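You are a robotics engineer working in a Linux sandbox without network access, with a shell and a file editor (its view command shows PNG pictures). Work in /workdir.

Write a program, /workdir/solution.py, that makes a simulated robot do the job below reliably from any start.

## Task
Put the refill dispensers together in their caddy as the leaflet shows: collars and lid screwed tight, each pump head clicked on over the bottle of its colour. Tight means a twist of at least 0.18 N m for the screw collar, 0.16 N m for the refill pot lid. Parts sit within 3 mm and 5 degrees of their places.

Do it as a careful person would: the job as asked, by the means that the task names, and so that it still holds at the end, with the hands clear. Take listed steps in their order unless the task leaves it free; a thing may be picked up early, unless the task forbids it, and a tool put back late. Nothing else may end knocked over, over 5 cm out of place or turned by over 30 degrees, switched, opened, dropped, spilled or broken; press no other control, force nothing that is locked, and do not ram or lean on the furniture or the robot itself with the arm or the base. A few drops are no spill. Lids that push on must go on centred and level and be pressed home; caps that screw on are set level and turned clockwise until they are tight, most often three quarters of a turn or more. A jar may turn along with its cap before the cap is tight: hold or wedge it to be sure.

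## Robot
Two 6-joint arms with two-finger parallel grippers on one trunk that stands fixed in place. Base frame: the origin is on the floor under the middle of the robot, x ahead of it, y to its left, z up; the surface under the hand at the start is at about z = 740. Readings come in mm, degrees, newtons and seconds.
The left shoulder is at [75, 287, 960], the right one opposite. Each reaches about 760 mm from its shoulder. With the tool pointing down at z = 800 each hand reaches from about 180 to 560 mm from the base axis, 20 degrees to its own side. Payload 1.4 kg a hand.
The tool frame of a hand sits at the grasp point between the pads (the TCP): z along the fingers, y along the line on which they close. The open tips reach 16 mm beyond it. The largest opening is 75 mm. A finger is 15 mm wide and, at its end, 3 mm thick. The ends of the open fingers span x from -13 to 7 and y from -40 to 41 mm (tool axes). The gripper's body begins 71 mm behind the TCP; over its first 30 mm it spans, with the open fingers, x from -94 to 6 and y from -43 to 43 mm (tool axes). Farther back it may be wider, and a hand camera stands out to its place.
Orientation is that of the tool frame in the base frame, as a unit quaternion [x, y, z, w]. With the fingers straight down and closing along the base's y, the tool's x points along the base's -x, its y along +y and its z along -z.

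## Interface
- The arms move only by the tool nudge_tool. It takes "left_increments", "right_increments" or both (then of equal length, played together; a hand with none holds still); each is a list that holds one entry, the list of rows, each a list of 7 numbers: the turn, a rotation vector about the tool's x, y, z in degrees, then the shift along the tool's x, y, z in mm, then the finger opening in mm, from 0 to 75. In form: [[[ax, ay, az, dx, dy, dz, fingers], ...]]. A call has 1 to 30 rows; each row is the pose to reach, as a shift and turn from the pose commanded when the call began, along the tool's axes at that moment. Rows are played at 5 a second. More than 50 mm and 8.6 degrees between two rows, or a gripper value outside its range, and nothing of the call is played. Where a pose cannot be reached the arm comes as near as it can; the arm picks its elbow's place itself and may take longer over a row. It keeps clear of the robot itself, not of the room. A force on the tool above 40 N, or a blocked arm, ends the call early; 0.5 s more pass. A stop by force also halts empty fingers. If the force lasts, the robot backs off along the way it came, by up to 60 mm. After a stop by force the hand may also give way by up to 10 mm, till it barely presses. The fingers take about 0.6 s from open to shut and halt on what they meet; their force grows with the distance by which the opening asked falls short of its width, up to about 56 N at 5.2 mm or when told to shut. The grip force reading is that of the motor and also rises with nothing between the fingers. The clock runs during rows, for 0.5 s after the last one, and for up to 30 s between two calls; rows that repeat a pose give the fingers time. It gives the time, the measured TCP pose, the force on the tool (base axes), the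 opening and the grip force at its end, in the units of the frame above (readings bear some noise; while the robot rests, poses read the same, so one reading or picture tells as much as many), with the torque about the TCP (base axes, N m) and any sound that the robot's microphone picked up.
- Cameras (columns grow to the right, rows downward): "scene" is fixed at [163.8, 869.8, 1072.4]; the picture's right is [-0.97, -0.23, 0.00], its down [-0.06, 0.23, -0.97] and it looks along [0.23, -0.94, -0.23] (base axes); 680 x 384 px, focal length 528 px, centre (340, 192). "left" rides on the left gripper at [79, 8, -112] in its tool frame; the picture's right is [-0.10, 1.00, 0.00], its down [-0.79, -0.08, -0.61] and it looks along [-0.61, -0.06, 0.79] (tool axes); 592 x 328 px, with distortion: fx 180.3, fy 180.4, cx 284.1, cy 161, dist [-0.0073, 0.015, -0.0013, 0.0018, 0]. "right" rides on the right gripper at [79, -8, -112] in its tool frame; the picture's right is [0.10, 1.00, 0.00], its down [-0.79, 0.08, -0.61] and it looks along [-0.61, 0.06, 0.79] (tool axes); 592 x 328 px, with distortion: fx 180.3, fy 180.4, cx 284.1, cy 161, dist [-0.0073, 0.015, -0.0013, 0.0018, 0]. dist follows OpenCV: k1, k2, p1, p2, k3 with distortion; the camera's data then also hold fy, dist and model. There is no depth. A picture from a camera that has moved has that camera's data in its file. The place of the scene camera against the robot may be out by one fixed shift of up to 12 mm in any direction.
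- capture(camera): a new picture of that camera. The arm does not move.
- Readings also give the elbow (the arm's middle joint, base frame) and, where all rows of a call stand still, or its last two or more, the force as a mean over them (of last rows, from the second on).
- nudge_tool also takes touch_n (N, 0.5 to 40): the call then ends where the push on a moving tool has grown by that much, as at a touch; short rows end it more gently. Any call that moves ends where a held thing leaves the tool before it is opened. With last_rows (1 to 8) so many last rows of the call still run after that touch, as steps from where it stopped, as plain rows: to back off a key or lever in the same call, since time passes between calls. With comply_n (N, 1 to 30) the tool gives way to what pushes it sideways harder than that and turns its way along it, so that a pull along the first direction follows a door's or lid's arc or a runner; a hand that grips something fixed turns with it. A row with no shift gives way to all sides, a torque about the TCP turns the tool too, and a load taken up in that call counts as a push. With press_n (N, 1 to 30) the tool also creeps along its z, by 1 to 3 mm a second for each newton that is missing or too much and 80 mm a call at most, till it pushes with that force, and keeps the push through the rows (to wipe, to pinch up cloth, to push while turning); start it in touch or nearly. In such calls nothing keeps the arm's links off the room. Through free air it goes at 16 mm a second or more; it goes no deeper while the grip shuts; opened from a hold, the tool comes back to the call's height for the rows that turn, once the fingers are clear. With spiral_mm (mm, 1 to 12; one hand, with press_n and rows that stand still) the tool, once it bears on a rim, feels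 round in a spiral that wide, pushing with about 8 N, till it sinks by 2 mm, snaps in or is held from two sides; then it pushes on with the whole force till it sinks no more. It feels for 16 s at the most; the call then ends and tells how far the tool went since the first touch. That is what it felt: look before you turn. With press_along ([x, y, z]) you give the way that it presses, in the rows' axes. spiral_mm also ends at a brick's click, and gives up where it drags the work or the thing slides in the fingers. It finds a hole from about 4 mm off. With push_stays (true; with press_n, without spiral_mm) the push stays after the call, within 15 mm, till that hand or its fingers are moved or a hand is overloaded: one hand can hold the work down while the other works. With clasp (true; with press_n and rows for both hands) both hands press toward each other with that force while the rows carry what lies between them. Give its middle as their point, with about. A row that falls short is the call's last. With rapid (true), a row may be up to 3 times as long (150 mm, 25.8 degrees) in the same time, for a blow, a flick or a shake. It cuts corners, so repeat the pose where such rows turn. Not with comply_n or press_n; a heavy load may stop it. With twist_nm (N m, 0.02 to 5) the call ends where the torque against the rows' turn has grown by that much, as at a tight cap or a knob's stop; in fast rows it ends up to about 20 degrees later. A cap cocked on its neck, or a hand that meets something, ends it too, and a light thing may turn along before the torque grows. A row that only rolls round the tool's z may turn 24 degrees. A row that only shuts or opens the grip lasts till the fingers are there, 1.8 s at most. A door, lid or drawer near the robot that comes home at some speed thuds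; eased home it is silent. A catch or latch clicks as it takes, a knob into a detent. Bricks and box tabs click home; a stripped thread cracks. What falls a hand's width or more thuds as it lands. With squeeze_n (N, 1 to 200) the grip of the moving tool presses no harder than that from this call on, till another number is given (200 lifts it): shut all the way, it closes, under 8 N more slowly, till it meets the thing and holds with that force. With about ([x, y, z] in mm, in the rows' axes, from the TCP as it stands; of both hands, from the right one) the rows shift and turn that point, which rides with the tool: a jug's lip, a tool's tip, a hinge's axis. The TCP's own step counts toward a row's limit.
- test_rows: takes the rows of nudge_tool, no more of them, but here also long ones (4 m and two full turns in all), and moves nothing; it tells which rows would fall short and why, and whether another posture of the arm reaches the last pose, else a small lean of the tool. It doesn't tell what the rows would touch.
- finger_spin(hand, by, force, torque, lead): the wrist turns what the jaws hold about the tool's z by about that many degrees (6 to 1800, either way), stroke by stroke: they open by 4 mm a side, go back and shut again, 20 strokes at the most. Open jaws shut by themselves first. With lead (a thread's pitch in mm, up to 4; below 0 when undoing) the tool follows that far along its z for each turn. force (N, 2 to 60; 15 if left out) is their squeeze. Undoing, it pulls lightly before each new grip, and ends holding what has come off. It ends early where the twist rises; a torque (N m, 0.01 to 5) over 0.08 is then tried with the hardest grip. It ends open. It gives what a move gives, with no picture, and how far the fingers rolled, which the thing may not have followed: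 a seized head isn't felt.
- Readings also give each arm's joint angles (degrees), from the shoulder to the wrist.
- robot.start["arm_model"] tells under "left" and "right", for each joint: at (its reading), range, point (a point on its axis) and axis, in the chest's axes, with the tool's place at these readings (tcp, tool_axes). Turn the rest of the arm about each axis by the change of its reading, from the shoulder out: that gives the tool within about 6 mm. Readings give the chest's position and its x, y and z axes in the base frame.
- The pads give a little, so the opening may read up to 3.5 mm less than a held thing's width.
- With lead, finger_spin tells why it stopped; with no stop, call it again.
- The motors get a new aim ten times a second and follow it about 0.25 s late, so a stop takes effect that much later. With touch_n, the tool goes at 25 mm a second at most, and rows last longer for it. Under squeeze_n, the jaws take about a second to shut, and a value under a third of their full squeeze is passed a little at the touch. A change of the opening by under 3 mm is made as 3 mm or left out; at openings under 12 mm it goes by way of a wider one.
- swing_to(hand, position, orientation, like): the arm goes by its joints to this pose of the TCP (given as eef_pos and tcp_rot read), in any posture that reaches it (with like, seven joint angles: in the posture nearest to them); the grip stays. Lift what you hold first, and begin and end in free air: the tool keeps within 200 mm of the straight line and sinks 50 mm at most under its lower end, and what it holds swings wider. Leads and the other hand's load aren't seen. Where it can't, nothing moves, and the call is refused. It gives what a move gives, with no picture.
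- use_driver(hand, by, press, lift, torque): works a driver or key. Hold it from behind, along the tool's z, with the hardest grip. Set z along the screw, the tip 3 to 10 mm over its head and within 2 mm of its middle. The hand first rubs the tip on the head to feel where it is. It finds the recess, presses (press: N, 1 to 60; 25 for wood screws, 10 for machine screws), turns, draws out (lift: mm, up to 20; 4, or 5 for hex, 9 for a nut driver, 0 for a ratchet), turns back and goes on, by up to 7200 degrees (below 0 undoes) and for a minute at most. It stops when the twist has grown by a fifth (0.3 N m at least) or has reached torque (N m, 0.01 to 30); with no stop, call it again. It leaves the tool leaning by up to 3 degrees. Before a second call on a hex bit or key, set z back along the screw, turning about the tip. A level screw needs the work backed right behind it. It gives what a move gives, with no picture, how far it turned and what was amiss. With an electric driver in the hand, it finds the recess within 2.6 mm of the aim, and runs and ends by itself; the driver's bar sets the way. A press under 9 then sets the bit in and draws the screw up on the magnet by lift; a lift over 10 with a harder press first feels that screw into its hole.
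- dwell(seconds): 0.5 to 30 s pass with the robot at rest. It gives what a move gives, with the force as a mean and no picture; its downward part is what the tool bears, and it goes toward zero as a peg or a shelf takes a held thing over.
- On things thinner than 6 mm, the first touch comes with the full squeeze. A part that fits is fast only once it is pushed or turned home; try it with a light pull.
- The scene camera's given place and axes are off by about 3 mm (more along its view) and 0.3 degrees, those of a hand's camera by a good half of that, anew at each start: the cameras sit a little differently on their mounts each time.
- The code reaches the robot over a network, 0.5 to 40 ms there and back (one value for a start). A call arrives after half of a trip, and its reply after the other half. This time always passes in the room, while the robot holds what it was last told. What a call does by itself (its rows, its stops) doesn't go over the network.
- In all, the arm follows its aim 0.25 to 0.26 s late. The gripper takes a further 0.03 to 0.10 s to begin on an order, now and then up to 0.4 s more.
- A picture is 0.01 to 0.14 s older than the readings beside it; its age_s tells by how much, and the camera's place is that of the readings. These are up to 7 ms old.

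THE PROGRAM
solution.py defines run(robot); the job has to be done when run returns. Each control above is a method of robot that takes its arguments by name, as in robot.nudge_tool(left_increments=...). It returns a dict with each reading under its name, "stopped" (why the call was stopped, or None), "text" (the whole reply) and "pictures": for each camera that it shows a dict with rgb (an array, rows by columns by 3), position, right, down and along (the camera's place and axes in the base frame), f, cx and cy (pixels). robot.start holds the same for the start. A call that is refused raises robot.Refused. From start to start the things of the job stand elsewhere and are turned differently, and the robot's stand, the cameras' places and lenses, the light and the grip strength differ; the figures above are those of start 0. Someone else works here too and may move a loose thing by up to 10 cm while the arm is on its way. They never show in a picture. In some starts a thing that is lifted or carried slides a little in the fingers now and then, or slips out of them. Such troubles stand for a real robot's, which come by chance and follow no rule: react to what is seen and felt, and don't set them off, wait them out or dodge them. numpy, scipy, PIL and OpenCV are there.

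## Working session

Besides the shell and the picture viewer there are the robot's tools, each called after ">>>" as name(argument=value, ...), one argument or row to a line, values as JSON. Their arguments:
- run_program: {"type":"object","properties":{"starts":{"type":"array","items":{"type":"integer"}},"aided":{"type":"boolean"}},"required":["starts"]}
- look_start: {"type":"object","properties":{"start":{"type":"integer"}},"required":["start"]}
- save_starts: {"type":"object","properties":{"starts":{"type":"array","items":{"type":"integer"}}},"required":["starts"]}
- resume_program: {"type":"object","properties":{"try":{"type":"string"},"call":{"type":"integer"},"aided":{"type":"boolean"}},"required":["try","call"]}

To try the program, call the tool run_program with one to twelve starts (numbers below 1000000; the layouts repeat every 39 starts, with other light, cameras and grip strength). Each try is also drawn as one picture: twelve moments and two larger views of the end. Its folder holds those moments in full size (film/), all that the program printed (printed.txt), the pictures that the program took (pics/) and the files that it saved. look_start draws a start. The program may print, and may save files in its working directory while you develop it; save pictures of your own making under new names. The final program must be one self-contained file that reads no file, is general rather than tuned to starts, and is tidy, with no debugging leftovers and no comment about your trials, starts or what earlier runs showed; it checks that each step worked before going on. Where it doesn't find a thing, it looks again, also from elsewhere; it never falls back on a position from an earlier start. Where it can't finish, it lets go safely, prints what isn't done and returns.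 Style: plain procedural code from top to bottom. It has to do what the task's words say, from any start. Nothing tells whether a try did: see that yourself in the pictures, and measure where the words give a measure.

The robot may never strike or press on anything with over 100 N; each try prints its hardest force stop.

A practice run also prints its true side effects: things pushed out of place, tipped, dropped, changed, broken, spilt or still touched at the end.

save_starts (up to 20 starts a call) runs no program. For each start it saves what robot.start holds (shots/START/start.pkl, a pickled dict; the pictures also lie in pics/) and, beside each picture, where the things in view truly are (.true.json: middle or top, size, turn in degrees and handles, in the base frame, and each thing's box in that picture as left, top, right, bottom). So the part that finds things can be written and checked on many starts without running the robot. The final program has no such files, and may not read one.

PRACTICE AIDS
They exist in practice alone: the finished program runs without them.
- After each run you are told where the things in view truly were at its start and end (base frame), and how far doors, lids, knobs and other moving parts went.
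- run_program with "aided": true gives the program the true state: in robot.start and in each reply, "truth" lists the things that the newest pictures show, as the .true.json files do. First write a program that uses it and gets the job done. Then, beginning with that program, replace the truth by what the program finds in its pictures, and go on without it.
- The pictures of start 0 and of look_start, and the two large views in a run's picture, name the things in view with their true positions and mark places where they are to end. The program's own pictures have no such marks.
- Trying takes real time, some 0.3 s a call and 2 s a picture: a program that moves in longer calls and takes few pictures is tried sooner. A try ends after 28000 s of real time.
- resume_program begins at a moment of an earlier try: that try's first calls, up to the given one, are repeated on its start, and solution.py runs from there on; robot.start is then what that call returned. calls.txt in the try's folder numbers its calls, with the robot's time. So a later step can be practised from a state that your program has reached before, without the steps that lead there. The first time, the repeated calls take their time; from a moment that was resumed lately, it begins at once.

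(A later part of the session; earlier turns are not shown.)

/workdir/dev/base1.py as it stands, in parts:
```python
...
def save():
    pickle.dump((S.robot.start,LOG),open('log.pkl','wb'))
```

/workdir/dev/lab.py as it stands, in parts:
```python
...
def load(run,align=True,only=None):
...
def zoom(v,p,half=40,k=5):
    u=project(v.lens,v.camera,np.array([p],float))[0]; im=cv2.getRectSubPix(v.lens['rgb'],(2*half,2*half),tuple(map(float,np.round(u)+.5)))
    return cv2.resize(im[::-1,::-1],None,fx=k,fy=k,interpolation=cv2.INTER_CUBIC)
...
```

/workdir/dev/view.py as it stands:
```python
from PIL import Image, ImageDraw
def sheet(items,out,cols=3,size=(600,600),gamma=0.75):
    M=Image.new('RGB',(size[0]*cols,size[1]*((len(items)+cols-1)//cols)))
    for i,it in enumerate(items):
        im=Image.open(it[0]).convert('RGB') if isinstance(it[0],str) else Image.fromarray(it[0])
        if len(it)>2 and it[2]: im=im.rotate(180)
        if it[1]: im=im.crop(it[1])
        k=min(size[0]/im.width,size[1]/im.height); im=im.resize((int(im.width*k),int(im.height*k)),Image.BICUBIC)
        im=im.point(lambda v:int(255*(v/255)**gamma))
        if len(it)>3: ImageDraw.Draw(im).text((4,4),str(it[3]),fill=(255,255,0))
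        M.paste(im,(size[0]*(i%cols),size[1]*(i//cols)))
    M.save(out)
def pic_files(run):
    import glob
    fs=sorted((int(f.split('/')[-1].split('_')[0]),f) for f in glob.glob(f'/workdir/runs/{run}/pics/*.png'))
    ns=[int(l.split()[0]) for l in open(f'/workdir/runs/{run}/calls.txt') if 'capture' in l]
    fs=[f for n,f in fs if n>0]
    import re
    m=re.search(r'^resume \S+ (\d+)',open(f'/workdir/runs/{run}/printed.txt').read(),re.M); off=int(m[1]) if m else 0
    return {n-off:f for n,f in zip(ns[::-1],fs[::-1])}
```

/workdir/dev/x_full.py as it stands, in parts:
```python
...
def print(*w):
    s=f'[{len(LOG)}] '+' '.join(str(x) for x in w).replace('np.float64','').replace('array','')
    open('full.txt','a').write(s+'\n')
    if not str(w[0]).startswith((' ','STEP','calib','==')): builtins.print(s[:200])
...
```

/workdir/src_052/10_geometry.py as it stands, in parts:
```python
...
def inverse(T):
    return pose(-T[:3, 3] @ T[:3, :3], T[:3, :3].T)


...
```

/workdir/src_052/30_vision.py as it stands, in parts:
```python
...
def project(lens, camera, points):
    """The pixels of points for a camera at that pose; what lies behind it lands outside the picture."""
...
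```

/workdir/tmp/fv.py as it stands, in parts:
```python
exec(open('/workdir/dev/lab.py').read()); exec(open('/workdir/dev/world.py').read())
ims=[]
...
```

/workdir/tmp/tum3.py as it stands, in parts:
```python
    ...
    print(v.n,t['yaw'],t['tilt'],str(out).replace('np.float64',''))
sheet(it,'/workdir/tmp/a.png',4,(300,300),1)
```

View /workdir/runs/052_start97/film.png

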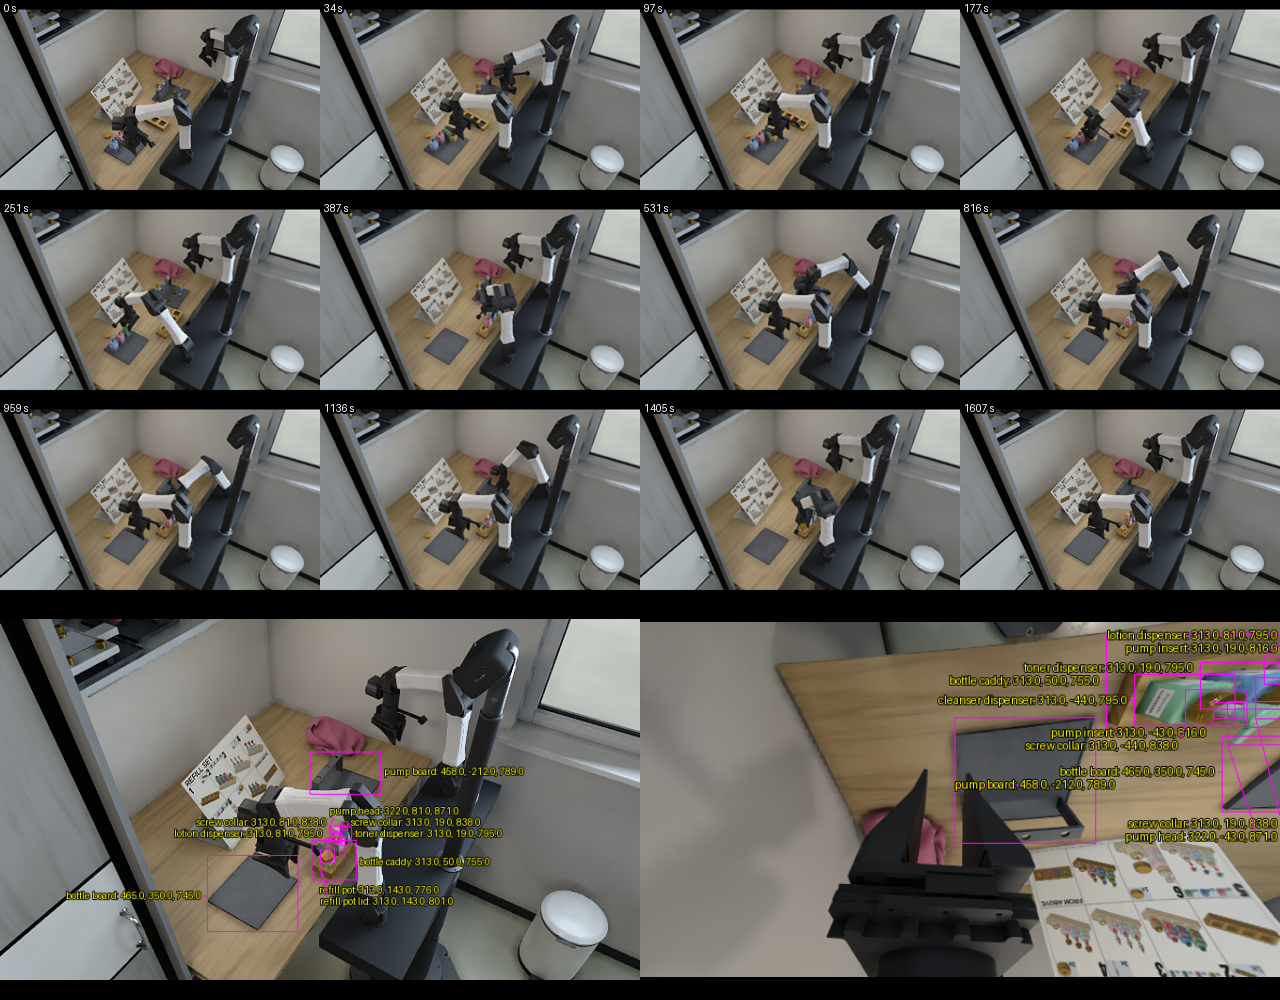

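```bash
cd /workdir; wc -l src/*.py; ls runs | tail -15; ls start0 start0/pics
```

```text
   191 src/10_geometry.py
   171 src/20_shapes.py
   186 src/30_vision.py
    30 src/35_colours.py
   181 src/40_motion.py
   137 src/50_calibration.py
   241 src/55_finding.py
   136 src/60_clear.py
   198 src/62_looking.py
   195 src/65_grips.py
   279 src/70_handling.py
    96 src/75_screwing.py
   248 src/80_job.py
  2289 total
051_start88
051_start90
051_start91
052_start100
052_start101
052_start102
052_start103
052_start105
052_start107
052_start109
052_start92
052_start95
052_start97
052_start98
052_start99
start0:
pics

start0/pics:
000_left.json
000_left.png
000_right.json
000_right.png
000_scene.json
000_scene.png
```

>>> look_start(
  start=97,
)

```text
time: 0.0
left_eef_pos: [269.6, 449.8, 971.0]
left_tcp_rot: [-0.002, 1.0, 0.009, -0.001]
left_wrist_force: [-0.3, -0.1, 0.5]
left_ft_torque: [0.0, 0.0, -0.03]
left_width: 74.9
left_gripper_force: 0.0
left_joint angles: [-30.1, 4.6, 0.0, 101.9, 73.2, 90.9, -29.9]
left_elbow: [94.9, 320.1, 1223.0]
right_eef_pos: [250.7, -474.6, 971.1]
right_tcp_rot: [0.001, 1.0, -0.007, -0.004]
right_wrist_force: [-0.7, -0.3, -0.2]
right_ft_torque: [-0.03, 0.0, 0.01]
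right_width: 74.9
right_gripper_force: 0.0
right_joint angles: [-36.2, 4.3, 0.0, 102.2, 73.4, 90.9, -36.1]
right_elbow: [92.0, -323.9, 1223.2]
chest position: [-0.1, 0.1, 960.0]
chest axes: [[1.0, 0.0, 0.0], [0.0, 1.0, 0.0], [0.0, 0.0, 1.0]]
pictures: runs/053_start97/pics/000_scene.png, runs/053_start97/pics/000_right.png, runs/053_start97/pics/000_left.png
```

View /workdir/runs/053_start97/pics/000_scene.png

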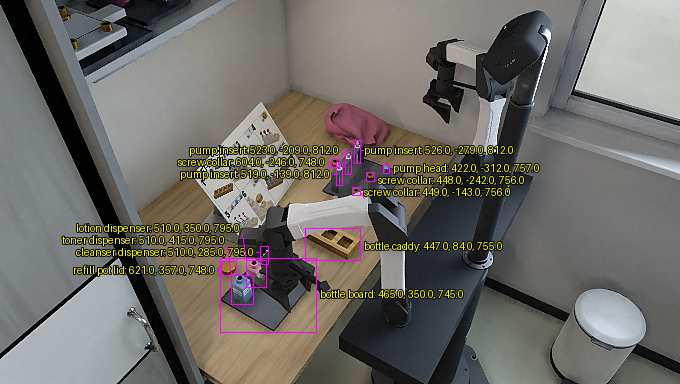

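View /workdir/runs/052_start97/film.png

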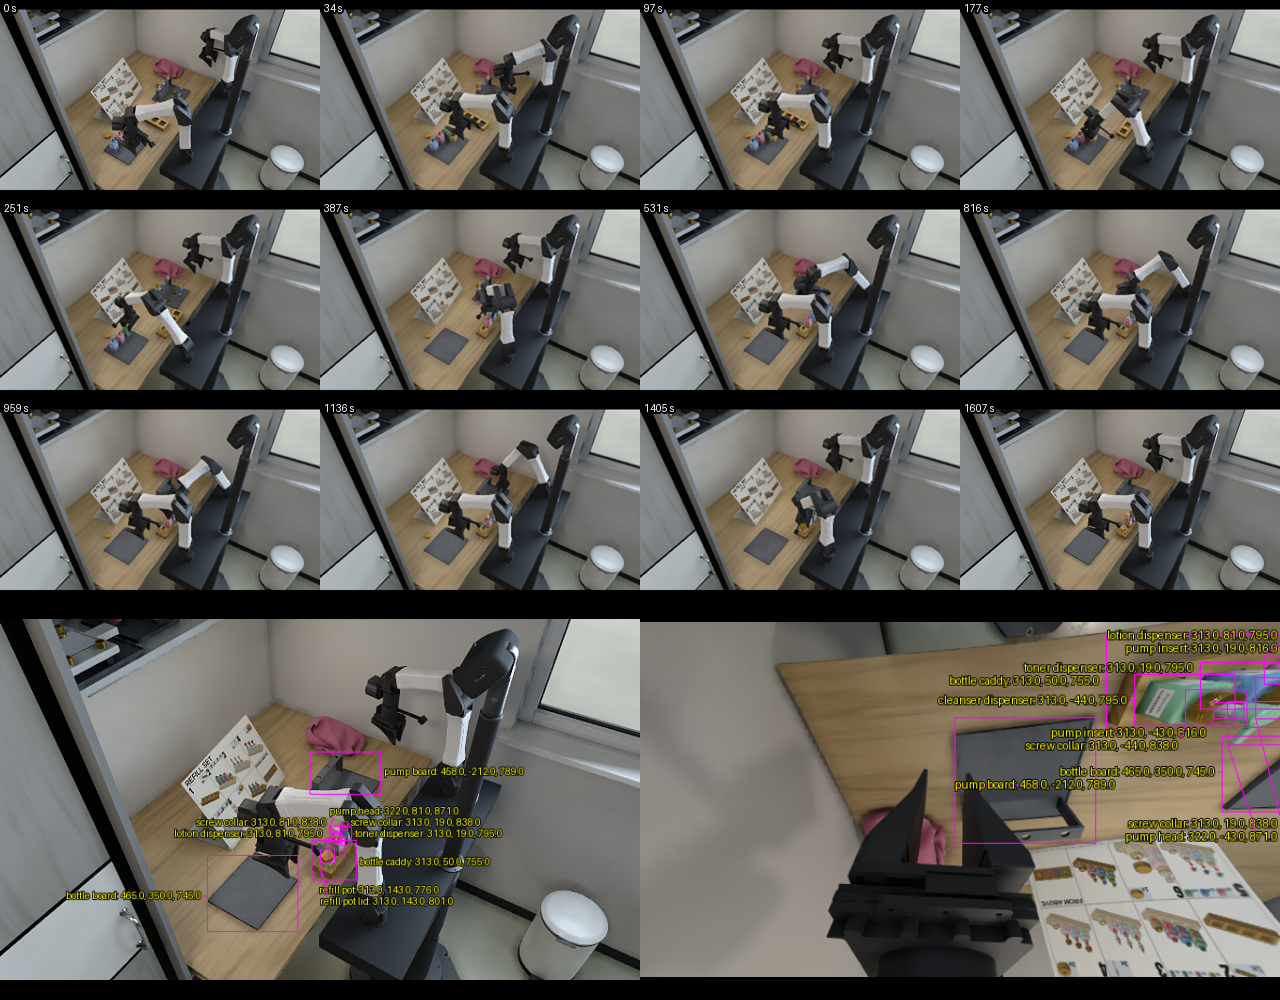

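```bash
cd /workdir; ls runs/052_start97 runs/052_start97/film; ls runs/052_start97/pics | wc -l; grep -n "green" runs/052_start97/full.txt | head -30; ls tmp/*.png | head -50
```

```text
runs/052_start97:
calls.txt
film
film.png
full.txt
log.pkl
pics
printed.txt
solution.py
state_0.pkl
state_131.pkl
state_161.pkl
state_191.pkl
state_220.pkl
state_254.pkl
state_289.pkl
state_324.pkl
state_401.pkl
state_482.pkl
state_573.pkl
state_58.pkl
state_615.pkl
state_649.pkl
state_708.pkl
state_84.pkl
state_848.pkl

runs/052_start97/film:
00_0s.png
01_34s.png
02_97s.png
03_177s.png
04_251s.png
05_387s.png
06_531s.png
07_816s.png
08_959s.png
09_1136s.png
10_1405s.png
11_1607s.png
394
4:[58]   find bottle green [(0.81, 0.8, [510.0, 282.0], 0), (0.81, 0.79, [510.0, 282.0], 0), (0.73, 0.8, [510.0, 283.0], 0), (0.7, 0.79, [510.0, 283.0], 0), (0.66, 0.79, [510.0, 283.0], 0)]
12:[58]   find head green [(0.86, 0.85, [395.0, -236.0], 0), (0.75, 0.8, [387.0, -233.0], 90), (0.7, 0.78, [402.0, -233.0], 90)]
66:[131] == checkpoint 131 the green bottle into its pocket 40
67:[131] STEP the green bottle into its pocket
68:[133]   find bottle green [(0.92, 0.91, [511.0, 283.0], 0), (0.92, 0.91, [511.0, 283.0], 0), (0.92, 0.91, [511.0, 283.0], 0), (0.92, 0.91, [511.0, 283.0], 0), (0.92, 0.91, [511.0, 283.0], 0)]
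69:[133]  plan bottle green [510.52 282.77 795.  ] 0 -1 24 21 [((0.9), 'left', (270, (0.0), 0), (270, (0.0), 0), ([311.97, -45.06, 748.51]), 0)]
140:[220] == checkpoint 220 an insert into the green bottle 45
141:[220] STEP an insert into the green bottle
216:[324] == checkpoint 324 a collar on the green bottle 54
217:[324] STEP a collar on the green bottle
367:[573] == checkpoint 573 the green head on its bottle 69
368:[573] STEP the green head on its bottle
369:[576]   find head green [(0.86, 0.91, [394.0, -236.0], 0), (0.6, 0.86, [385.0, -236.0], 90), (0.55, 0.82, [401.0, -232.0], 90)]
370:[576]  plan head green [ 393.88 -235.75  757.  ] 0 -5 89 63 [((0.9), 'right', (278, (0.0), 0), (278, (0.0), 0), ([311.88, -44.5 , 867.18]), 0)]
tmp/a.png
tmp/b.png
tmp/m0.png
tmp/m18.png
tmp/m27.png
tmp/m36.png
tmp/m9.png
tmp/mask.png
tmp/med_left.png
tmp/med_right.png
```

```bash
cd /workdir; cat dev/lab.py | head -90; ls runs/052_start97/pics | head -80 | tr '\n' ' '; cat shots/19/pics/000_scene.true.json | head -60
```

```text
import glob, pickle, sys, time, os, json
for f in sorted(glob.glob('/workdir/src/*.py')): exec(compile(open(f).read(),f,'exec'))
sys.path.insert(0,'/workdir/dev')
from view import *
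np.set_printoptions(precision=2, suppress=True, linewidth=200)
def T_of(p,q): return pose(p,Rotation.from_quat(q).as_matrix())
def camT(p):
    R=np.array([p['right'],p['down'],p['along']]).T; U,_,V=np.linalg.svd(R); return pose(p['position'],U@V)
def overlay(view,items,k=3,crop=None,others=()):
    im=cv2.resize(view.lens['rgb'],None,fx=k,fy=k,interpolation=cv2.INTER_CUBIC)
    cs,_=cv2.findContours(cv2.resize(view.free,None,fx=k,fy=k,interpolation=cv2.INTER_NEAREST),cv2.RETR_LIST,cv2.CHAIN_APPROX_NONE); cv2.drawContours(im,cs,-1,(0,0,255),1)
    allp=[]
    for th,T in items:
        P,uv,n=visible_edges(view,th,T,[o for o in others if o is not th])
        if not len(P): continue
        d,s=nearest_edges(view.image,uv,n,2); allp.append(uv)
        for a,e,q in zip(uv,d,s): cv2.circle(im,tuple(np.round((a+.5)*k-.5).astype(int)),1 if k<5 else 2,(0,255,0) if abs(e)<.6 and q>10 else (255,0,0),-1)
    if crop and allp:
        uv=np.vstack(allp); lo=np.maximum(uv.min(0)-crop,0)*k; hi=(uv.max(0)+crop)*k; im=im[int(lo[1]):int(hi[1]),int(lo[0]):int(hi[0])]
    return np.ascontiguousarray(im[::-1,::-1])
def truths(st,L):
    TR={}
    for l in [st]+L:
        for t in l.get('truth',[]): TR[t['name'],tuple(t['centre'])]=t
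    return list(TR.values())
def load(run,align=True,only=None):
    D=pickle.load(open(f'/workdir/runs/{run}/log.pkl','rb'))
    S.zero={};S.stand={};S.flange={}; set_errors(D['errors']); V=[]; files=pic_files(run); w=dict(left=75,right=75)
    for l in D['log']:
        if l['call']=='capture':
            h=l['args']['camera']
            if h=='scene': continue
            if only and l['n'] not in only: continue
            if 'rgb' not in l['pictures'][h]: l['pictures'][h]['rgb']=np.array(Image.open(files[l['n']]).convert('RGB'))
            v=make_view(h,l['pictures'][h],l['q'][h],w[h]); v.n=l['n']; v.truth=l.get('truth'); v.things=l.get('things'); V.append(v)
        elif 'left_width' in l: w={h:l[h+'_width'] for h in SIDE}
    if align and D['truth']:
        t=D['truth']['bottle caddy'][0]; T=pose([*t['centre'][:2],740],rot_z(t['yaw']))
        fs=[s for s in (sight_caddy(v,[T]) for v in V[:22:3]) if s and np.linalg.norm(s.T[:3,3]-T[:3,3])<25]
        d=np.median([difference(s.T,T) for s in fs],0); d[2:5]=0; A=T@inverse(moved(T,d)); D['align']=A
        for h in SIDE: S.stand[h]=A@S.stand[h]
        for v in V: v.camera=camera_pose(v)
    return D,V
def mosaic(V,z=740,step=1.5):
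    xs,ys=np.arange(100,800,step),np.arange(-650,650,step); acc=0;W=0
    for v in V:
        im,ok=top_view(v,z,xs,ys); g=np.stack(np.broadcast_arrays(xs[:,None],ys[None,:],float(z)),-1)-v.camera[:3,3]
        w=ok*(abs(g[...,2])/np.linalg.norm(g,axis=2))**12; acc=acc+im*w[...,None]; W=W+w
    im=(acc/(W[...,None]+1e-12)).astype(np.uint8)[::-1,::-1].copy()
    for x in range(100,800,100): cv2.line(im,(0,int((xs[-1]-x)/step)),(len(ys),int((xs[-1]-x)/step)),(0,255,255),1)
    for y in range(-600,650,100): cv2.line(im,(int((ys[-1]-y)/step),0),(int((ys[-1]-y)/step),len(xs)),(0,255,255) if y else (255,0,0),1)
    return im
def load2(run,n):
    ns={}; exec(open('/workdir/dev/cal.py').read().split('def use_cal')[0],ns)
    D=pickle.load(open(f'/workdir/runs/{run}/log.pkl','rb'))
    S.zero={};S.stand={};S.flange={}; set_errors(np.array(ns['CAL'][n][0])); V={}; w={h:D['start'][h+'_width'] for h in SIDE}
    for h in SIDE: S.stand[h]=np.array(ns['CAL'][n][1])@S.stand[h]
    for l in D['log']:
        if l['call']=='capture':
            h=l['args']['camera']
            if h=='scene': continue
            v=make_view(h,l['pictures'][h],l['q'][h],w[h]); v.n=l['n']; v.truth=l.get('truth'); v.w=w[h]; V[v.n]=v
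        elif 'left_width' in l: w={h:l[h+'_width'] for h in SIDE}
    return D,V
def rectify(v,O,ex,ey,us,vs,k=6,grid=10):
    u=np.arange(us[0],us[1],1/k); w=np.arange(vs[1],vs[0],-1/k)
    P=np.array(O,float)+u[None,:,None]*np.array(ex)+w[:,None,None]*np.array(ey)
    im=sample(v.lens['rgb'],project(v.lens,v.camera,P),cv2.INTER_CUBIC).copy()
    for a in range(-300,300,grid):
        for b in range(-300,300,grid):
            if us[0]<a<us[1] and vs[0]<b<vs[1]: cv2.circle(im,(int((a-us[0])*k),int((vs[1]-b)*k)),2 if a and b else 3,(255,0,0),-1)
    return im
def facing(v,p,us,vs,k=6,grid=10):
    d=unit((np.array(p,float)-v.camera[:3,3])*[1,1,0]); return rectify(v,p,np.cross(d,UP),UP,us,vs,k,grid)
def zoom(v,p,half=40,k=5):
    u=project(v.lens,v.camera,np.array([p],float))[0]; im=cv2.getRectSubPix(v.lens['rgb'],(2*half,2*half),tuple(map(float,np.round(u)+.5)))
    return cv2.resize(im[::-1,::-1],None,fx=k,fy=k,interpolation=cv2.INTER_CUBIC)
def scatter(xs,ys,lim,title,size=300):
    im=np.full((size,size,3),255,np.uint8); f=lambda v,l:int(size/2+v/l*size/2)
    for g in np.arange(-5,5,.5): cv2.line(im,(f(g,lim[0]),0),(f(g,lim[0]),size),(220,)*3 if g else (0,0,0)); cv2.line(im,(0,f(g,lim[1])),(size,f(g,lim[1])),(220,)*3 if g else (0,0,0))
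    for (x,y),c in zip(zip(xs,ys),[(255,0,0),(0,0,255),(0,160,0),(0,0,0)]):
        for a,b in zip(x,y): cv2.circle(im,(f(a,lim[0]),f(-b,lim[1])),2,c,-1)
    cv2.putText(im,title,(4,14),0,.45,(0,0,0)); return im
def load3(run):
    import re
    D,V=load(run,False); w=open(f'/workdir/runs/{run}/printed.txt').read().strip().split('\n')[-1]
    a=[float(x) for x in re.findall(r'-?\d+\.?\d*',w)]; t=D['truth']['bottle caddy'][0]
    T=pose(a[:3],rot_z(t['yaw']+wrap(a[3]-t['yaw'],180))); D['caddy']=pose([*t['centre'][:2],740],rot_z(t['yaw'])); A=D['caddy']@inverse(T)
    for h in SIDE: S.stand[h]=A@S.stand[h]
    for v in V: v.camera=camera_pose(v)
000_left.json 000_left.png 000_right.json 000_right.png 000_scene.json 000_scene.png 005_left.json 005_left.png 007_left.json 007_left.png 010_left.json 010_left.png 012_left.json 012_left.png 014_left.json 014_left.png 017_left.json 017_left.png 019_left.json 019_left.png 023_right.json 023_right.png 025_right.json 025_right.png 028_right.json 028_right.png 030_right.json 030_right.png 032_right.json 032_right.png 035_right.json 035_right.png 037_right.json 037_right.png 041_left.json 041_left.png 043_left.json 043_left.png 046_left.json 046_left.png 048_left.json 048_left.png 051_left.json 051_left.png 053_left.json 053_left.png 058_right.json 058_right.png 060_right.json 060_right.png 063_right.json 063_right.png 065_right.json 065_right.png 068_right.json 068_right.png 070_right.json 070_right.png 075_left.json 075_left.png 077_left.json 077_left.png 080_left.json 080_left.png 082_left.json 082_left.png 084_left.json 084_left.png 091_left.json 091_left.png 093_left.json 093_left.png 096_left.json 096_left.png 103_left.json 103_left.png 105_left.json 105_left.png 107_left.json 107_left.png {"time_s": 0.0, "things": [{"name": "bottle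 caddy", "centre": [447.0, 84.0, 755.0], "size": [256.0, 76.0, 30.0], "yaw": -3.0, "tilt": 0, "foot_top_z": [740.0, 770.0], "box": [273, 159, 346, 244]}, {"name": "cleanser dispenser", "centre": [510.0, 285.0, 795.0], "size": [40.0, 40.0, 94.0], "yaw": -90.0, "tilt": 0, "foot_top_z": [748.0, 842.0], "box": [224, 213, 249, 236]}, {"name": "pump insert", "centre": [519.0, -139.0, 812.0], "size": [22.0, 22.0, 109.0], "yaw": -87.0, "tilt": 0, "foot_top_z": [758.0, 867.0], "box": [349, 121, 357, 138]}, {"name": "toner dispenser", "centre": [510.0, 415.0, 795.0], "size": [40.0, 40.0, 94.0], "yaw": -90.0, "tilt": 0, "foot_top_z": [748.0, 842.0], "box": [183, 243, 212, 265]}, {"name": "pump insert", "centre": [523.0, -209.0, 812.0], "size": [22.0, 22.0, 109.0], "yaw": -87.0, "tilt": 0, "foot_top_z": [758.0, 867.0], "box": [367, 106, 375, 124]}, {"name": "lotion dispenser", "centre": [510.0, 350.0, 795.0], "size": [40.0, 40.0, 94.0], "yaw": -90.0, "tilt": 0, "foot_top_z": [748.0, 842.0], "box": [203, 227, 231, 250]}, {"name": "pump insert", "centre": [526.0, -279.0, 812.0], "size": [22.0, 22.0, 109.0], "yaw": -87.0, "tilt": 0, "foot_top_z": [758.0, 867.0], "box": [385, 91, 392, 111]}, {"name": "refill pot", "centre": [450.0, 294.0, 776.0], "size": [40.0, 40.0, 56.0], "yaw": -80.0, "tilt": 0, "foot_top_z": [748.0, 804.0], "box": [237, 234, 259, 254]}, {"name": "screw collar", "centre": [449.0, -143.0, 756.0], "size": [31.0, 29.0, 17.0], "yaw": -87.0, "tilt": 0, "foot_top_z": [748.0, 765.0], "box": [363, 148, 373, 160]}, {"name": "pump head", "centre": [396.0, -242.0, 757.0], "size": [18.0, 35.0, 18.0], "yaw": -4.0, "tilt": 0, "foot_top_z": [748.0, 766.0], "box": [398, 143, 409, 153]}, {"name": "screw collar", "centre": [448.0, -242.0, 756.0], "size": [31.0, 29.0, 17.0], "yaw": -57.0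, "tilt": 0, "foot_top_z": [748.0, 765.0], "box": [387, 130, 398, 141]}, {"name": "pump head", "centre": [422.0, -312.0, 757.0], "size": [18.0, 35.0, 18.0], "yaw": 47.0, "tilt": 0, "foot_top_z": [748.0, 766.0], "box": [412, 122, 419, 135]}, {"name": "screw collar", "centre": [604.0, -246.0, 748.0], "size": [31.0, 29.0, 17.0], "yaw": -162.0, "tilt": 0, "foot_top_z": [740.0, 757.0], "box": [356, 95, 366, 106]}, {"name": "pump head", "centre": [490.0, -79.0, 749.0], "size": [18.0, 35.0, 18.0], "yaw": -100.0, "tilt": 0, "foot_top_z": [740.0, 758.0], "box": [339, 152, 347, 162]}, {"name": "refill pot lid", "centre": [621.0, 357.0, 748.0], "size": [44.0, 44.0, 16.0], "yaw": -82.0, "tilt": 0, "foot_top_z": [740.0, 756.0], "box": [190, 205, 207, 221]}, {"name": "bottle board", "centre": [465.0, 350.0, 745.0], "size": [220.0, 200.0, 11.0], "yaw": -90.0, "tilt": 0, "foot_top_z": [740.0, 751.0], "box": [178, 203, 283, 307]}]}
```

```bash
cd /workdir; export OMP_NUM_THREADS=1 OPENBLAS_NUM_THREADS=1; cat > tmp/lb.py <<'E'
exec(open('/workdir/dev/lab.py').read())
run=sys.argv[1]
D,V=load(run,False)
p=np.array([float(a) for a in sys.argv[2].split(',')]); lo,hi=int(sys.argv[3]),int(sys.argv[4])
c=[]
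for v in V:
    if not lo<=v.n<=hi: continue
    u=project(v.lens,v.camera,np.array([p]))[0]; d=v.camera[:3,3]-p
    z=(inverse(v.camera)@np.r_[p,1])[2]
    if z>20 and 30<u[0]<560 and 25<u[1]<300 and np.linalg.norm(d)<330: c.append((np.degrees(np.arctan2(d[1],d[0])),np.degrees(np.arcsin(d[2]/np.linalg.norm(d))),np.linalg.norm(d),v))
c.sort(key=lambda a:a[0]); 
keep=[]
for a in c:
    if a[1]<62 and not any(abs(a[0]-b[0])<6 and abs(a[1]-b[1])<8 and abs(a[2]-b[2])<30 for b in keep): keep.append(a)
keep=keep[:20]
ims=[]
for az,el,d,v in keep:
    h=int(180*60/d); im=cv2.resize(zoom(v,p,h,1),(300,300),interpolation=cv2.INTER_CUBIC); cv2.putText(im,f'{v.n} az{az:.0f} el{el:.0f} d{d:.0f}',(3,14),0,.5,(255,255,0),1); ims.append(im)
while len(ims)%5: ims.append(ims[0]*0)
Image.fromarray(np.vstack([np.hstack(ims[i:i+5]) for i in range(0,len(ims),5)])).save('/workdir/tmp/a.png')
E
rm -f tmp/a.png; python3 tmp/lb.py 052_start97 511,348,790 0 200
```

```text
(no output)
```

View /workdir/tmp/a.png

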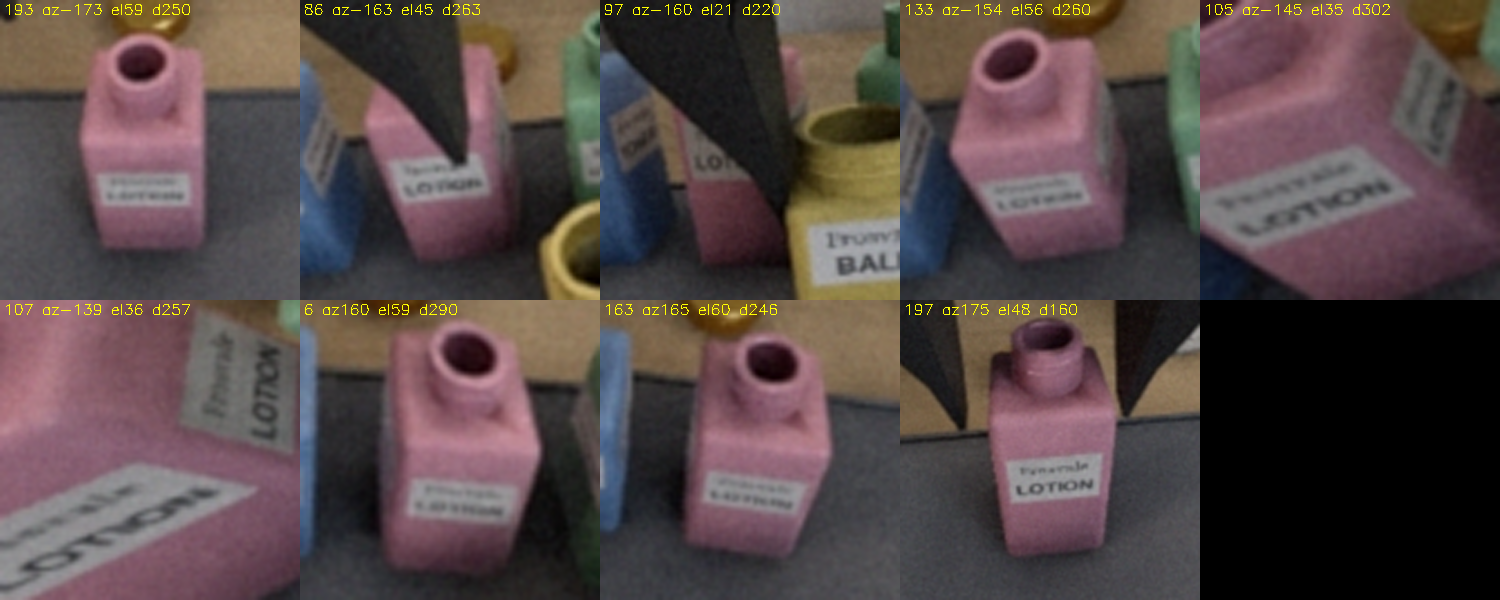

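```bash
cd /workdir; export OMP_NUM_THREADS=1 OPENBLAS_NUM_THREADS=1; cat tmp/e.py; ls runs/052_start97/*.txt; tail -30 runs/052_start97/printed.txt; python3 - <<'E'
import json,glob
for n in range(39):
    f=f'/workdir/shots/{n}/pics/000_scene.true.json'
    try: T=json.load(open(f))['things']
    except Exception as e: continue
    print(n,[(t['name'][:5],t['yaw']) for t in T if 'dispenser' in t['name'] or t['name']=='refill pot' or 'caddy' in t['name']])
E
```

```text
"""true end state in the caddy's frame, from the last pictures that showed each thing"""
exec(open('/workdir/dev/lab.py').read())
for run in sys.argv[1:]:
    D=pickle.load(open(f'/workdir/runs/{run}/log.pkl','rb')); best={}
    for l in D['log']:
        tr=l.get('truth') or []; c=[t for t in tr if t['name']=='bottle caddy']
        if not c: continue
        c=c[0]; T=pose([*c['centre'][:2],748],rot_z(c['yaw']))
        for t in tr:
            p=apply(inverse(T),t['centre'])
            if abs(p[1])<12 and abs(p[0])<110 and t is not c and 'board' not in t['name']:
                k=int(np.abs(np.array(POCKETS)-p[0]).argmin()); best[k,t['name']]=(p-[POCKETS[k],0,0],wrap(t['yaw']-c['yaw']),t['tilt'],l['n'])
    print(run)
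    for k in sorted(best): print('  ',k,best[k][0].round(1),best[k][1:])
runs/052_start97/calls.txt
runs/052_start97/full.txt
runs/052_start97/printed.txt
[849] All done.
0 [('bottl', 122.0), ('clean', -136.0), ('toner', -90.0), ('lotio', -94.0), ('refil', -112.0)]
1 [('bottl', -43.0), ('clean', -46.0), ('toner', -12.0), ('lotio', 25.0), ('refil', 66.0)]
2 [('bottl', -161.0), ('clean', -123.0), ('toner', 29.0), ('lotio', -70.0), ('refil', -90.0)]
3 [('bottl', 10.0), ('clean', 166.0), ('toner', -109.0), ('lotio', -80.0), ('refil', -80.0)]
4 [('bottl', -148.0), ('clean', -90.0), ('toner', -90.0), ('lotio', 66.0), ('refil', -90.0)]
5 [('bottl', -95.0), ('clean', -90.0), ('toner', -90.0), ('lotio', 39.0), ('refil', 100.0)]
6 [('bottl', -161.0), ('clean', 87.0), ('toner', -94.0), ('lotio', -144.0), ('refil', -90.0)]
7 [('bottl', -171.0), ('clean', -90.0), ('toner', -95.0), ('lotio', 141.0), ('refil', -90.0)]
8 [('bottl', -81.0), ('clean', -50.0), ('toner', 6.0), ('lotio', -118.0), ('refil', -118.0)]
9 [('bottl', -5.0), ('clean', 65.0), ('toner', -178.0), ('lotio', -79.0), ('refil', 159.0)]
10 [('bottl', 14.0), ('clean', -94.0), ('toner', -90.0), ('lotio', 1.0), ('refil', -90.0)]
11 [('bottl', -155.0), ('clean', -15.0), ('toner', -90.0), ('lotio', -177.0), ('refil', -90.0)]
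12 [('bottl', 76.0), ('clean', 134.0), ('toner', -90.0), ('lotio', 127.0), ('refil', 176.0)]
13 [('bottl', 52.0), ('clean', -139.0), ('toner', -90.0), ('lotio', -144.0), ('refil', -114.0)]
14 [('bottl', 138.0), ('clean', -66.0), ('toner', -90.0), ('lotio', 89.0), ('refil', 128.0)]
15 [('bottl', -16.0), ('clean', -102.0), ('toner', -90.0), ('lotio', -150.0), ('refil', -92.0)]
16 [('bottl', 149.0), ('clean', 95.0), ('toner', -90.0), ('lotio', 161.0), ('refil', -90.0)]
17 [('bottl', -93.0), ('clean', -90.0), ('toner', -90.0), ('lotio', 5.0), ('refil', -145.0)]
18 [('bottl', -26.0), ('clean', 41.0), ('toner', 35.0), ('lotio', -129.0), ('refil', -125.0)]
19 [('bottl', -3.0), ('clean', -90.0), ('toner', -90.0), ('lotio', -90.0), ('refil', -80.0)]
20 [('bottl', -24.0), ('clean', -89.0), ('toner', -131.0), ('lotio', 140.0), ('refil', 163.0)]
21 [('bottl', 165.0), ('clean', -93.0), ('toner', 70.0), ('lotio', -110.0), ('refil', -90.0)]
22 [('bottl', -35.0), ('clean', -90.0), ('toner', -90.0), ('lotio', -90.0), ('refil', 13.0)]
23 [('bottl', 23.0), ('clean', 23.0), ('toner', -90.0), ('lotio', -137.0), ('refil', 118.0)]
24 [('bottl', 124.0), ('clean', -6.0), ('toner', 100.0), ('lotio', 97.0), ('refil', -90.0)]
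25 [('bottl', -165.0), ('clean', 163.0), ('toner', -90.0), ('lotio', -81.0), ('refil', -97.0)]
26 [('bottl', -26.0), ('clean', -99.0), ('toner', 144.0), ('lotio', 174.0), ('refil', -22.0)]
27 [('bottl', 172.0), ('clean', -107.0), ('toner', -91.0), ('lotio', 9.0), ('refil', 171.0)]
28 [('bottl', -156.0), ('clean', -90.0), ('toner', -90.0), ('lotio', 176.0), ('refil', -90.0)]
29 [('bottl', -132.0), ('clean', 38.0), ('toner', -90.0), ('lotio', -170.0), ('refil', -90.0)]
30 [('bottl', -90.0), ('clean', 161.0), ('toner', 13.0), ('lotio', 40.0), ('refil', -149.0)]
31 [('bottl', 159.0), ('clean', 106.0), ('toner', -90.0), ('lotio', -69.0), ('refil', 133.0)]
32 [('bottl', -90.0), ('clean', -168.0), ('toner', -90.0), ('lotio', -90.0), ('refil', -74.0)]
33 [('bottl', -9.0), ('clean', 89.0), ('toner', 129.0), ('lotio', 142.0), ('refil', 30.0)]
34 [('bottl', 159.0), ('clean', -90.0), ('toner', 86.0), ('lotio', -176.0), ('refil', -75.0)]
35 [('bottl', 148.0), ('clean', -147.0), ('toner', -92.0), ('lotio', -74.0), ('refil', 129.0)]
36 [('bottl', 153.0), ('clean', -159.0), ('toner', -90.0), ('lotio', -90.0), ('refil', -131.0)]
37 [('bottl', -174.0), ('clean', 135.0), ('toner', 90.0), ('lotio', -90.0), ('refil', -72.0)]
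38 [('bottl', 114.0), ('clean', 43.0), ('toner', 97.0), ('lotio', -165.0), ('refil', -90.0)]
```

```bash
cd /workdir; export OMP_NUM_THREADS=1 OPENBLAS_NUM_THREADS=1; python3 - <<'E'
import json
for n in (14,5):
    T=json.load(open(f'/workdir/shots/{n}/pics/000_scene.true.json'))['things']
    print([(t['name'],t['centre'],t['yaw']) for t in T if 'dispenser' in t['name'] or t['name']=='refill pot'])
E
grep -n "plan bottle pink\|plan pot" runs/052_start92/full.txt runs/051_start83/full.txt | cut -c1-150
```

```text
[('cleanser dispenser', [549.0, 410.0, 787.0], -66.0), ('toner dispenser', [460.0, 465.0, 795.0], -90.0), ('lotion dispenser', [557.0, 304.0, 787.0], 89.0), ('refill pot', [369.0, 407.0, 776.0], 128.0)]
[('cleanser dispenser', [460.0, 285.0, 795.0], -90.0), ('toner dispenser', [460.0, 415.0, 795.0], -90.0), ('lotion dispenser', [571.0, 306.0, 787.0], 39.0), ('refill pot', [389.0, 383.0, 776.0], 100.0)]
runs/052_start92/full.txt:34:[86]  plan pot gold [381.05 402.76 776.  ] 0 127 32 3 [((4.1), 'left', (270, (0.0), 0), (270, (0.0), 0), ([313.1 , 199.14
runs/052_start92/full.txt:111:[183]  plan bottle pink [566.26 296.69 787.  ] 0 -3 10 17 [((2.5), 'left', (0, (15.0), 0), (180, (15.0), 0), ([312.19, 1
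runs/051_start83/full.txt:34:[87]  plan pot gold [389.4  377.27 776.  ] 0 10 28 5 [((6.2), 'left', (90, (0.0), 0), (270, (0.0), 0), ([330.32, 148.59, 
runs/051_start83/full.txt:108:[176]  plan bottle pink [568.95 296.56 787.  ] 0 38 12 19 [((2.7), 'left', (0, (15.0), 0), (180, (15.0), 0), ([319.22,  
```

```bash
cd /workdir; export OMP_NUM_THREADS=1 OPENBLAS_NUM_THREADS=1; rm -f tmp/a.png tmp/b.png; python3 tmp/lb.py 051_start83 389,377,772 0 100; mv tmp/a.png tmp/b.png;  python3 tmp/lb.py 052_start92 566,297,780 0 195
```

```text
(no output)
```

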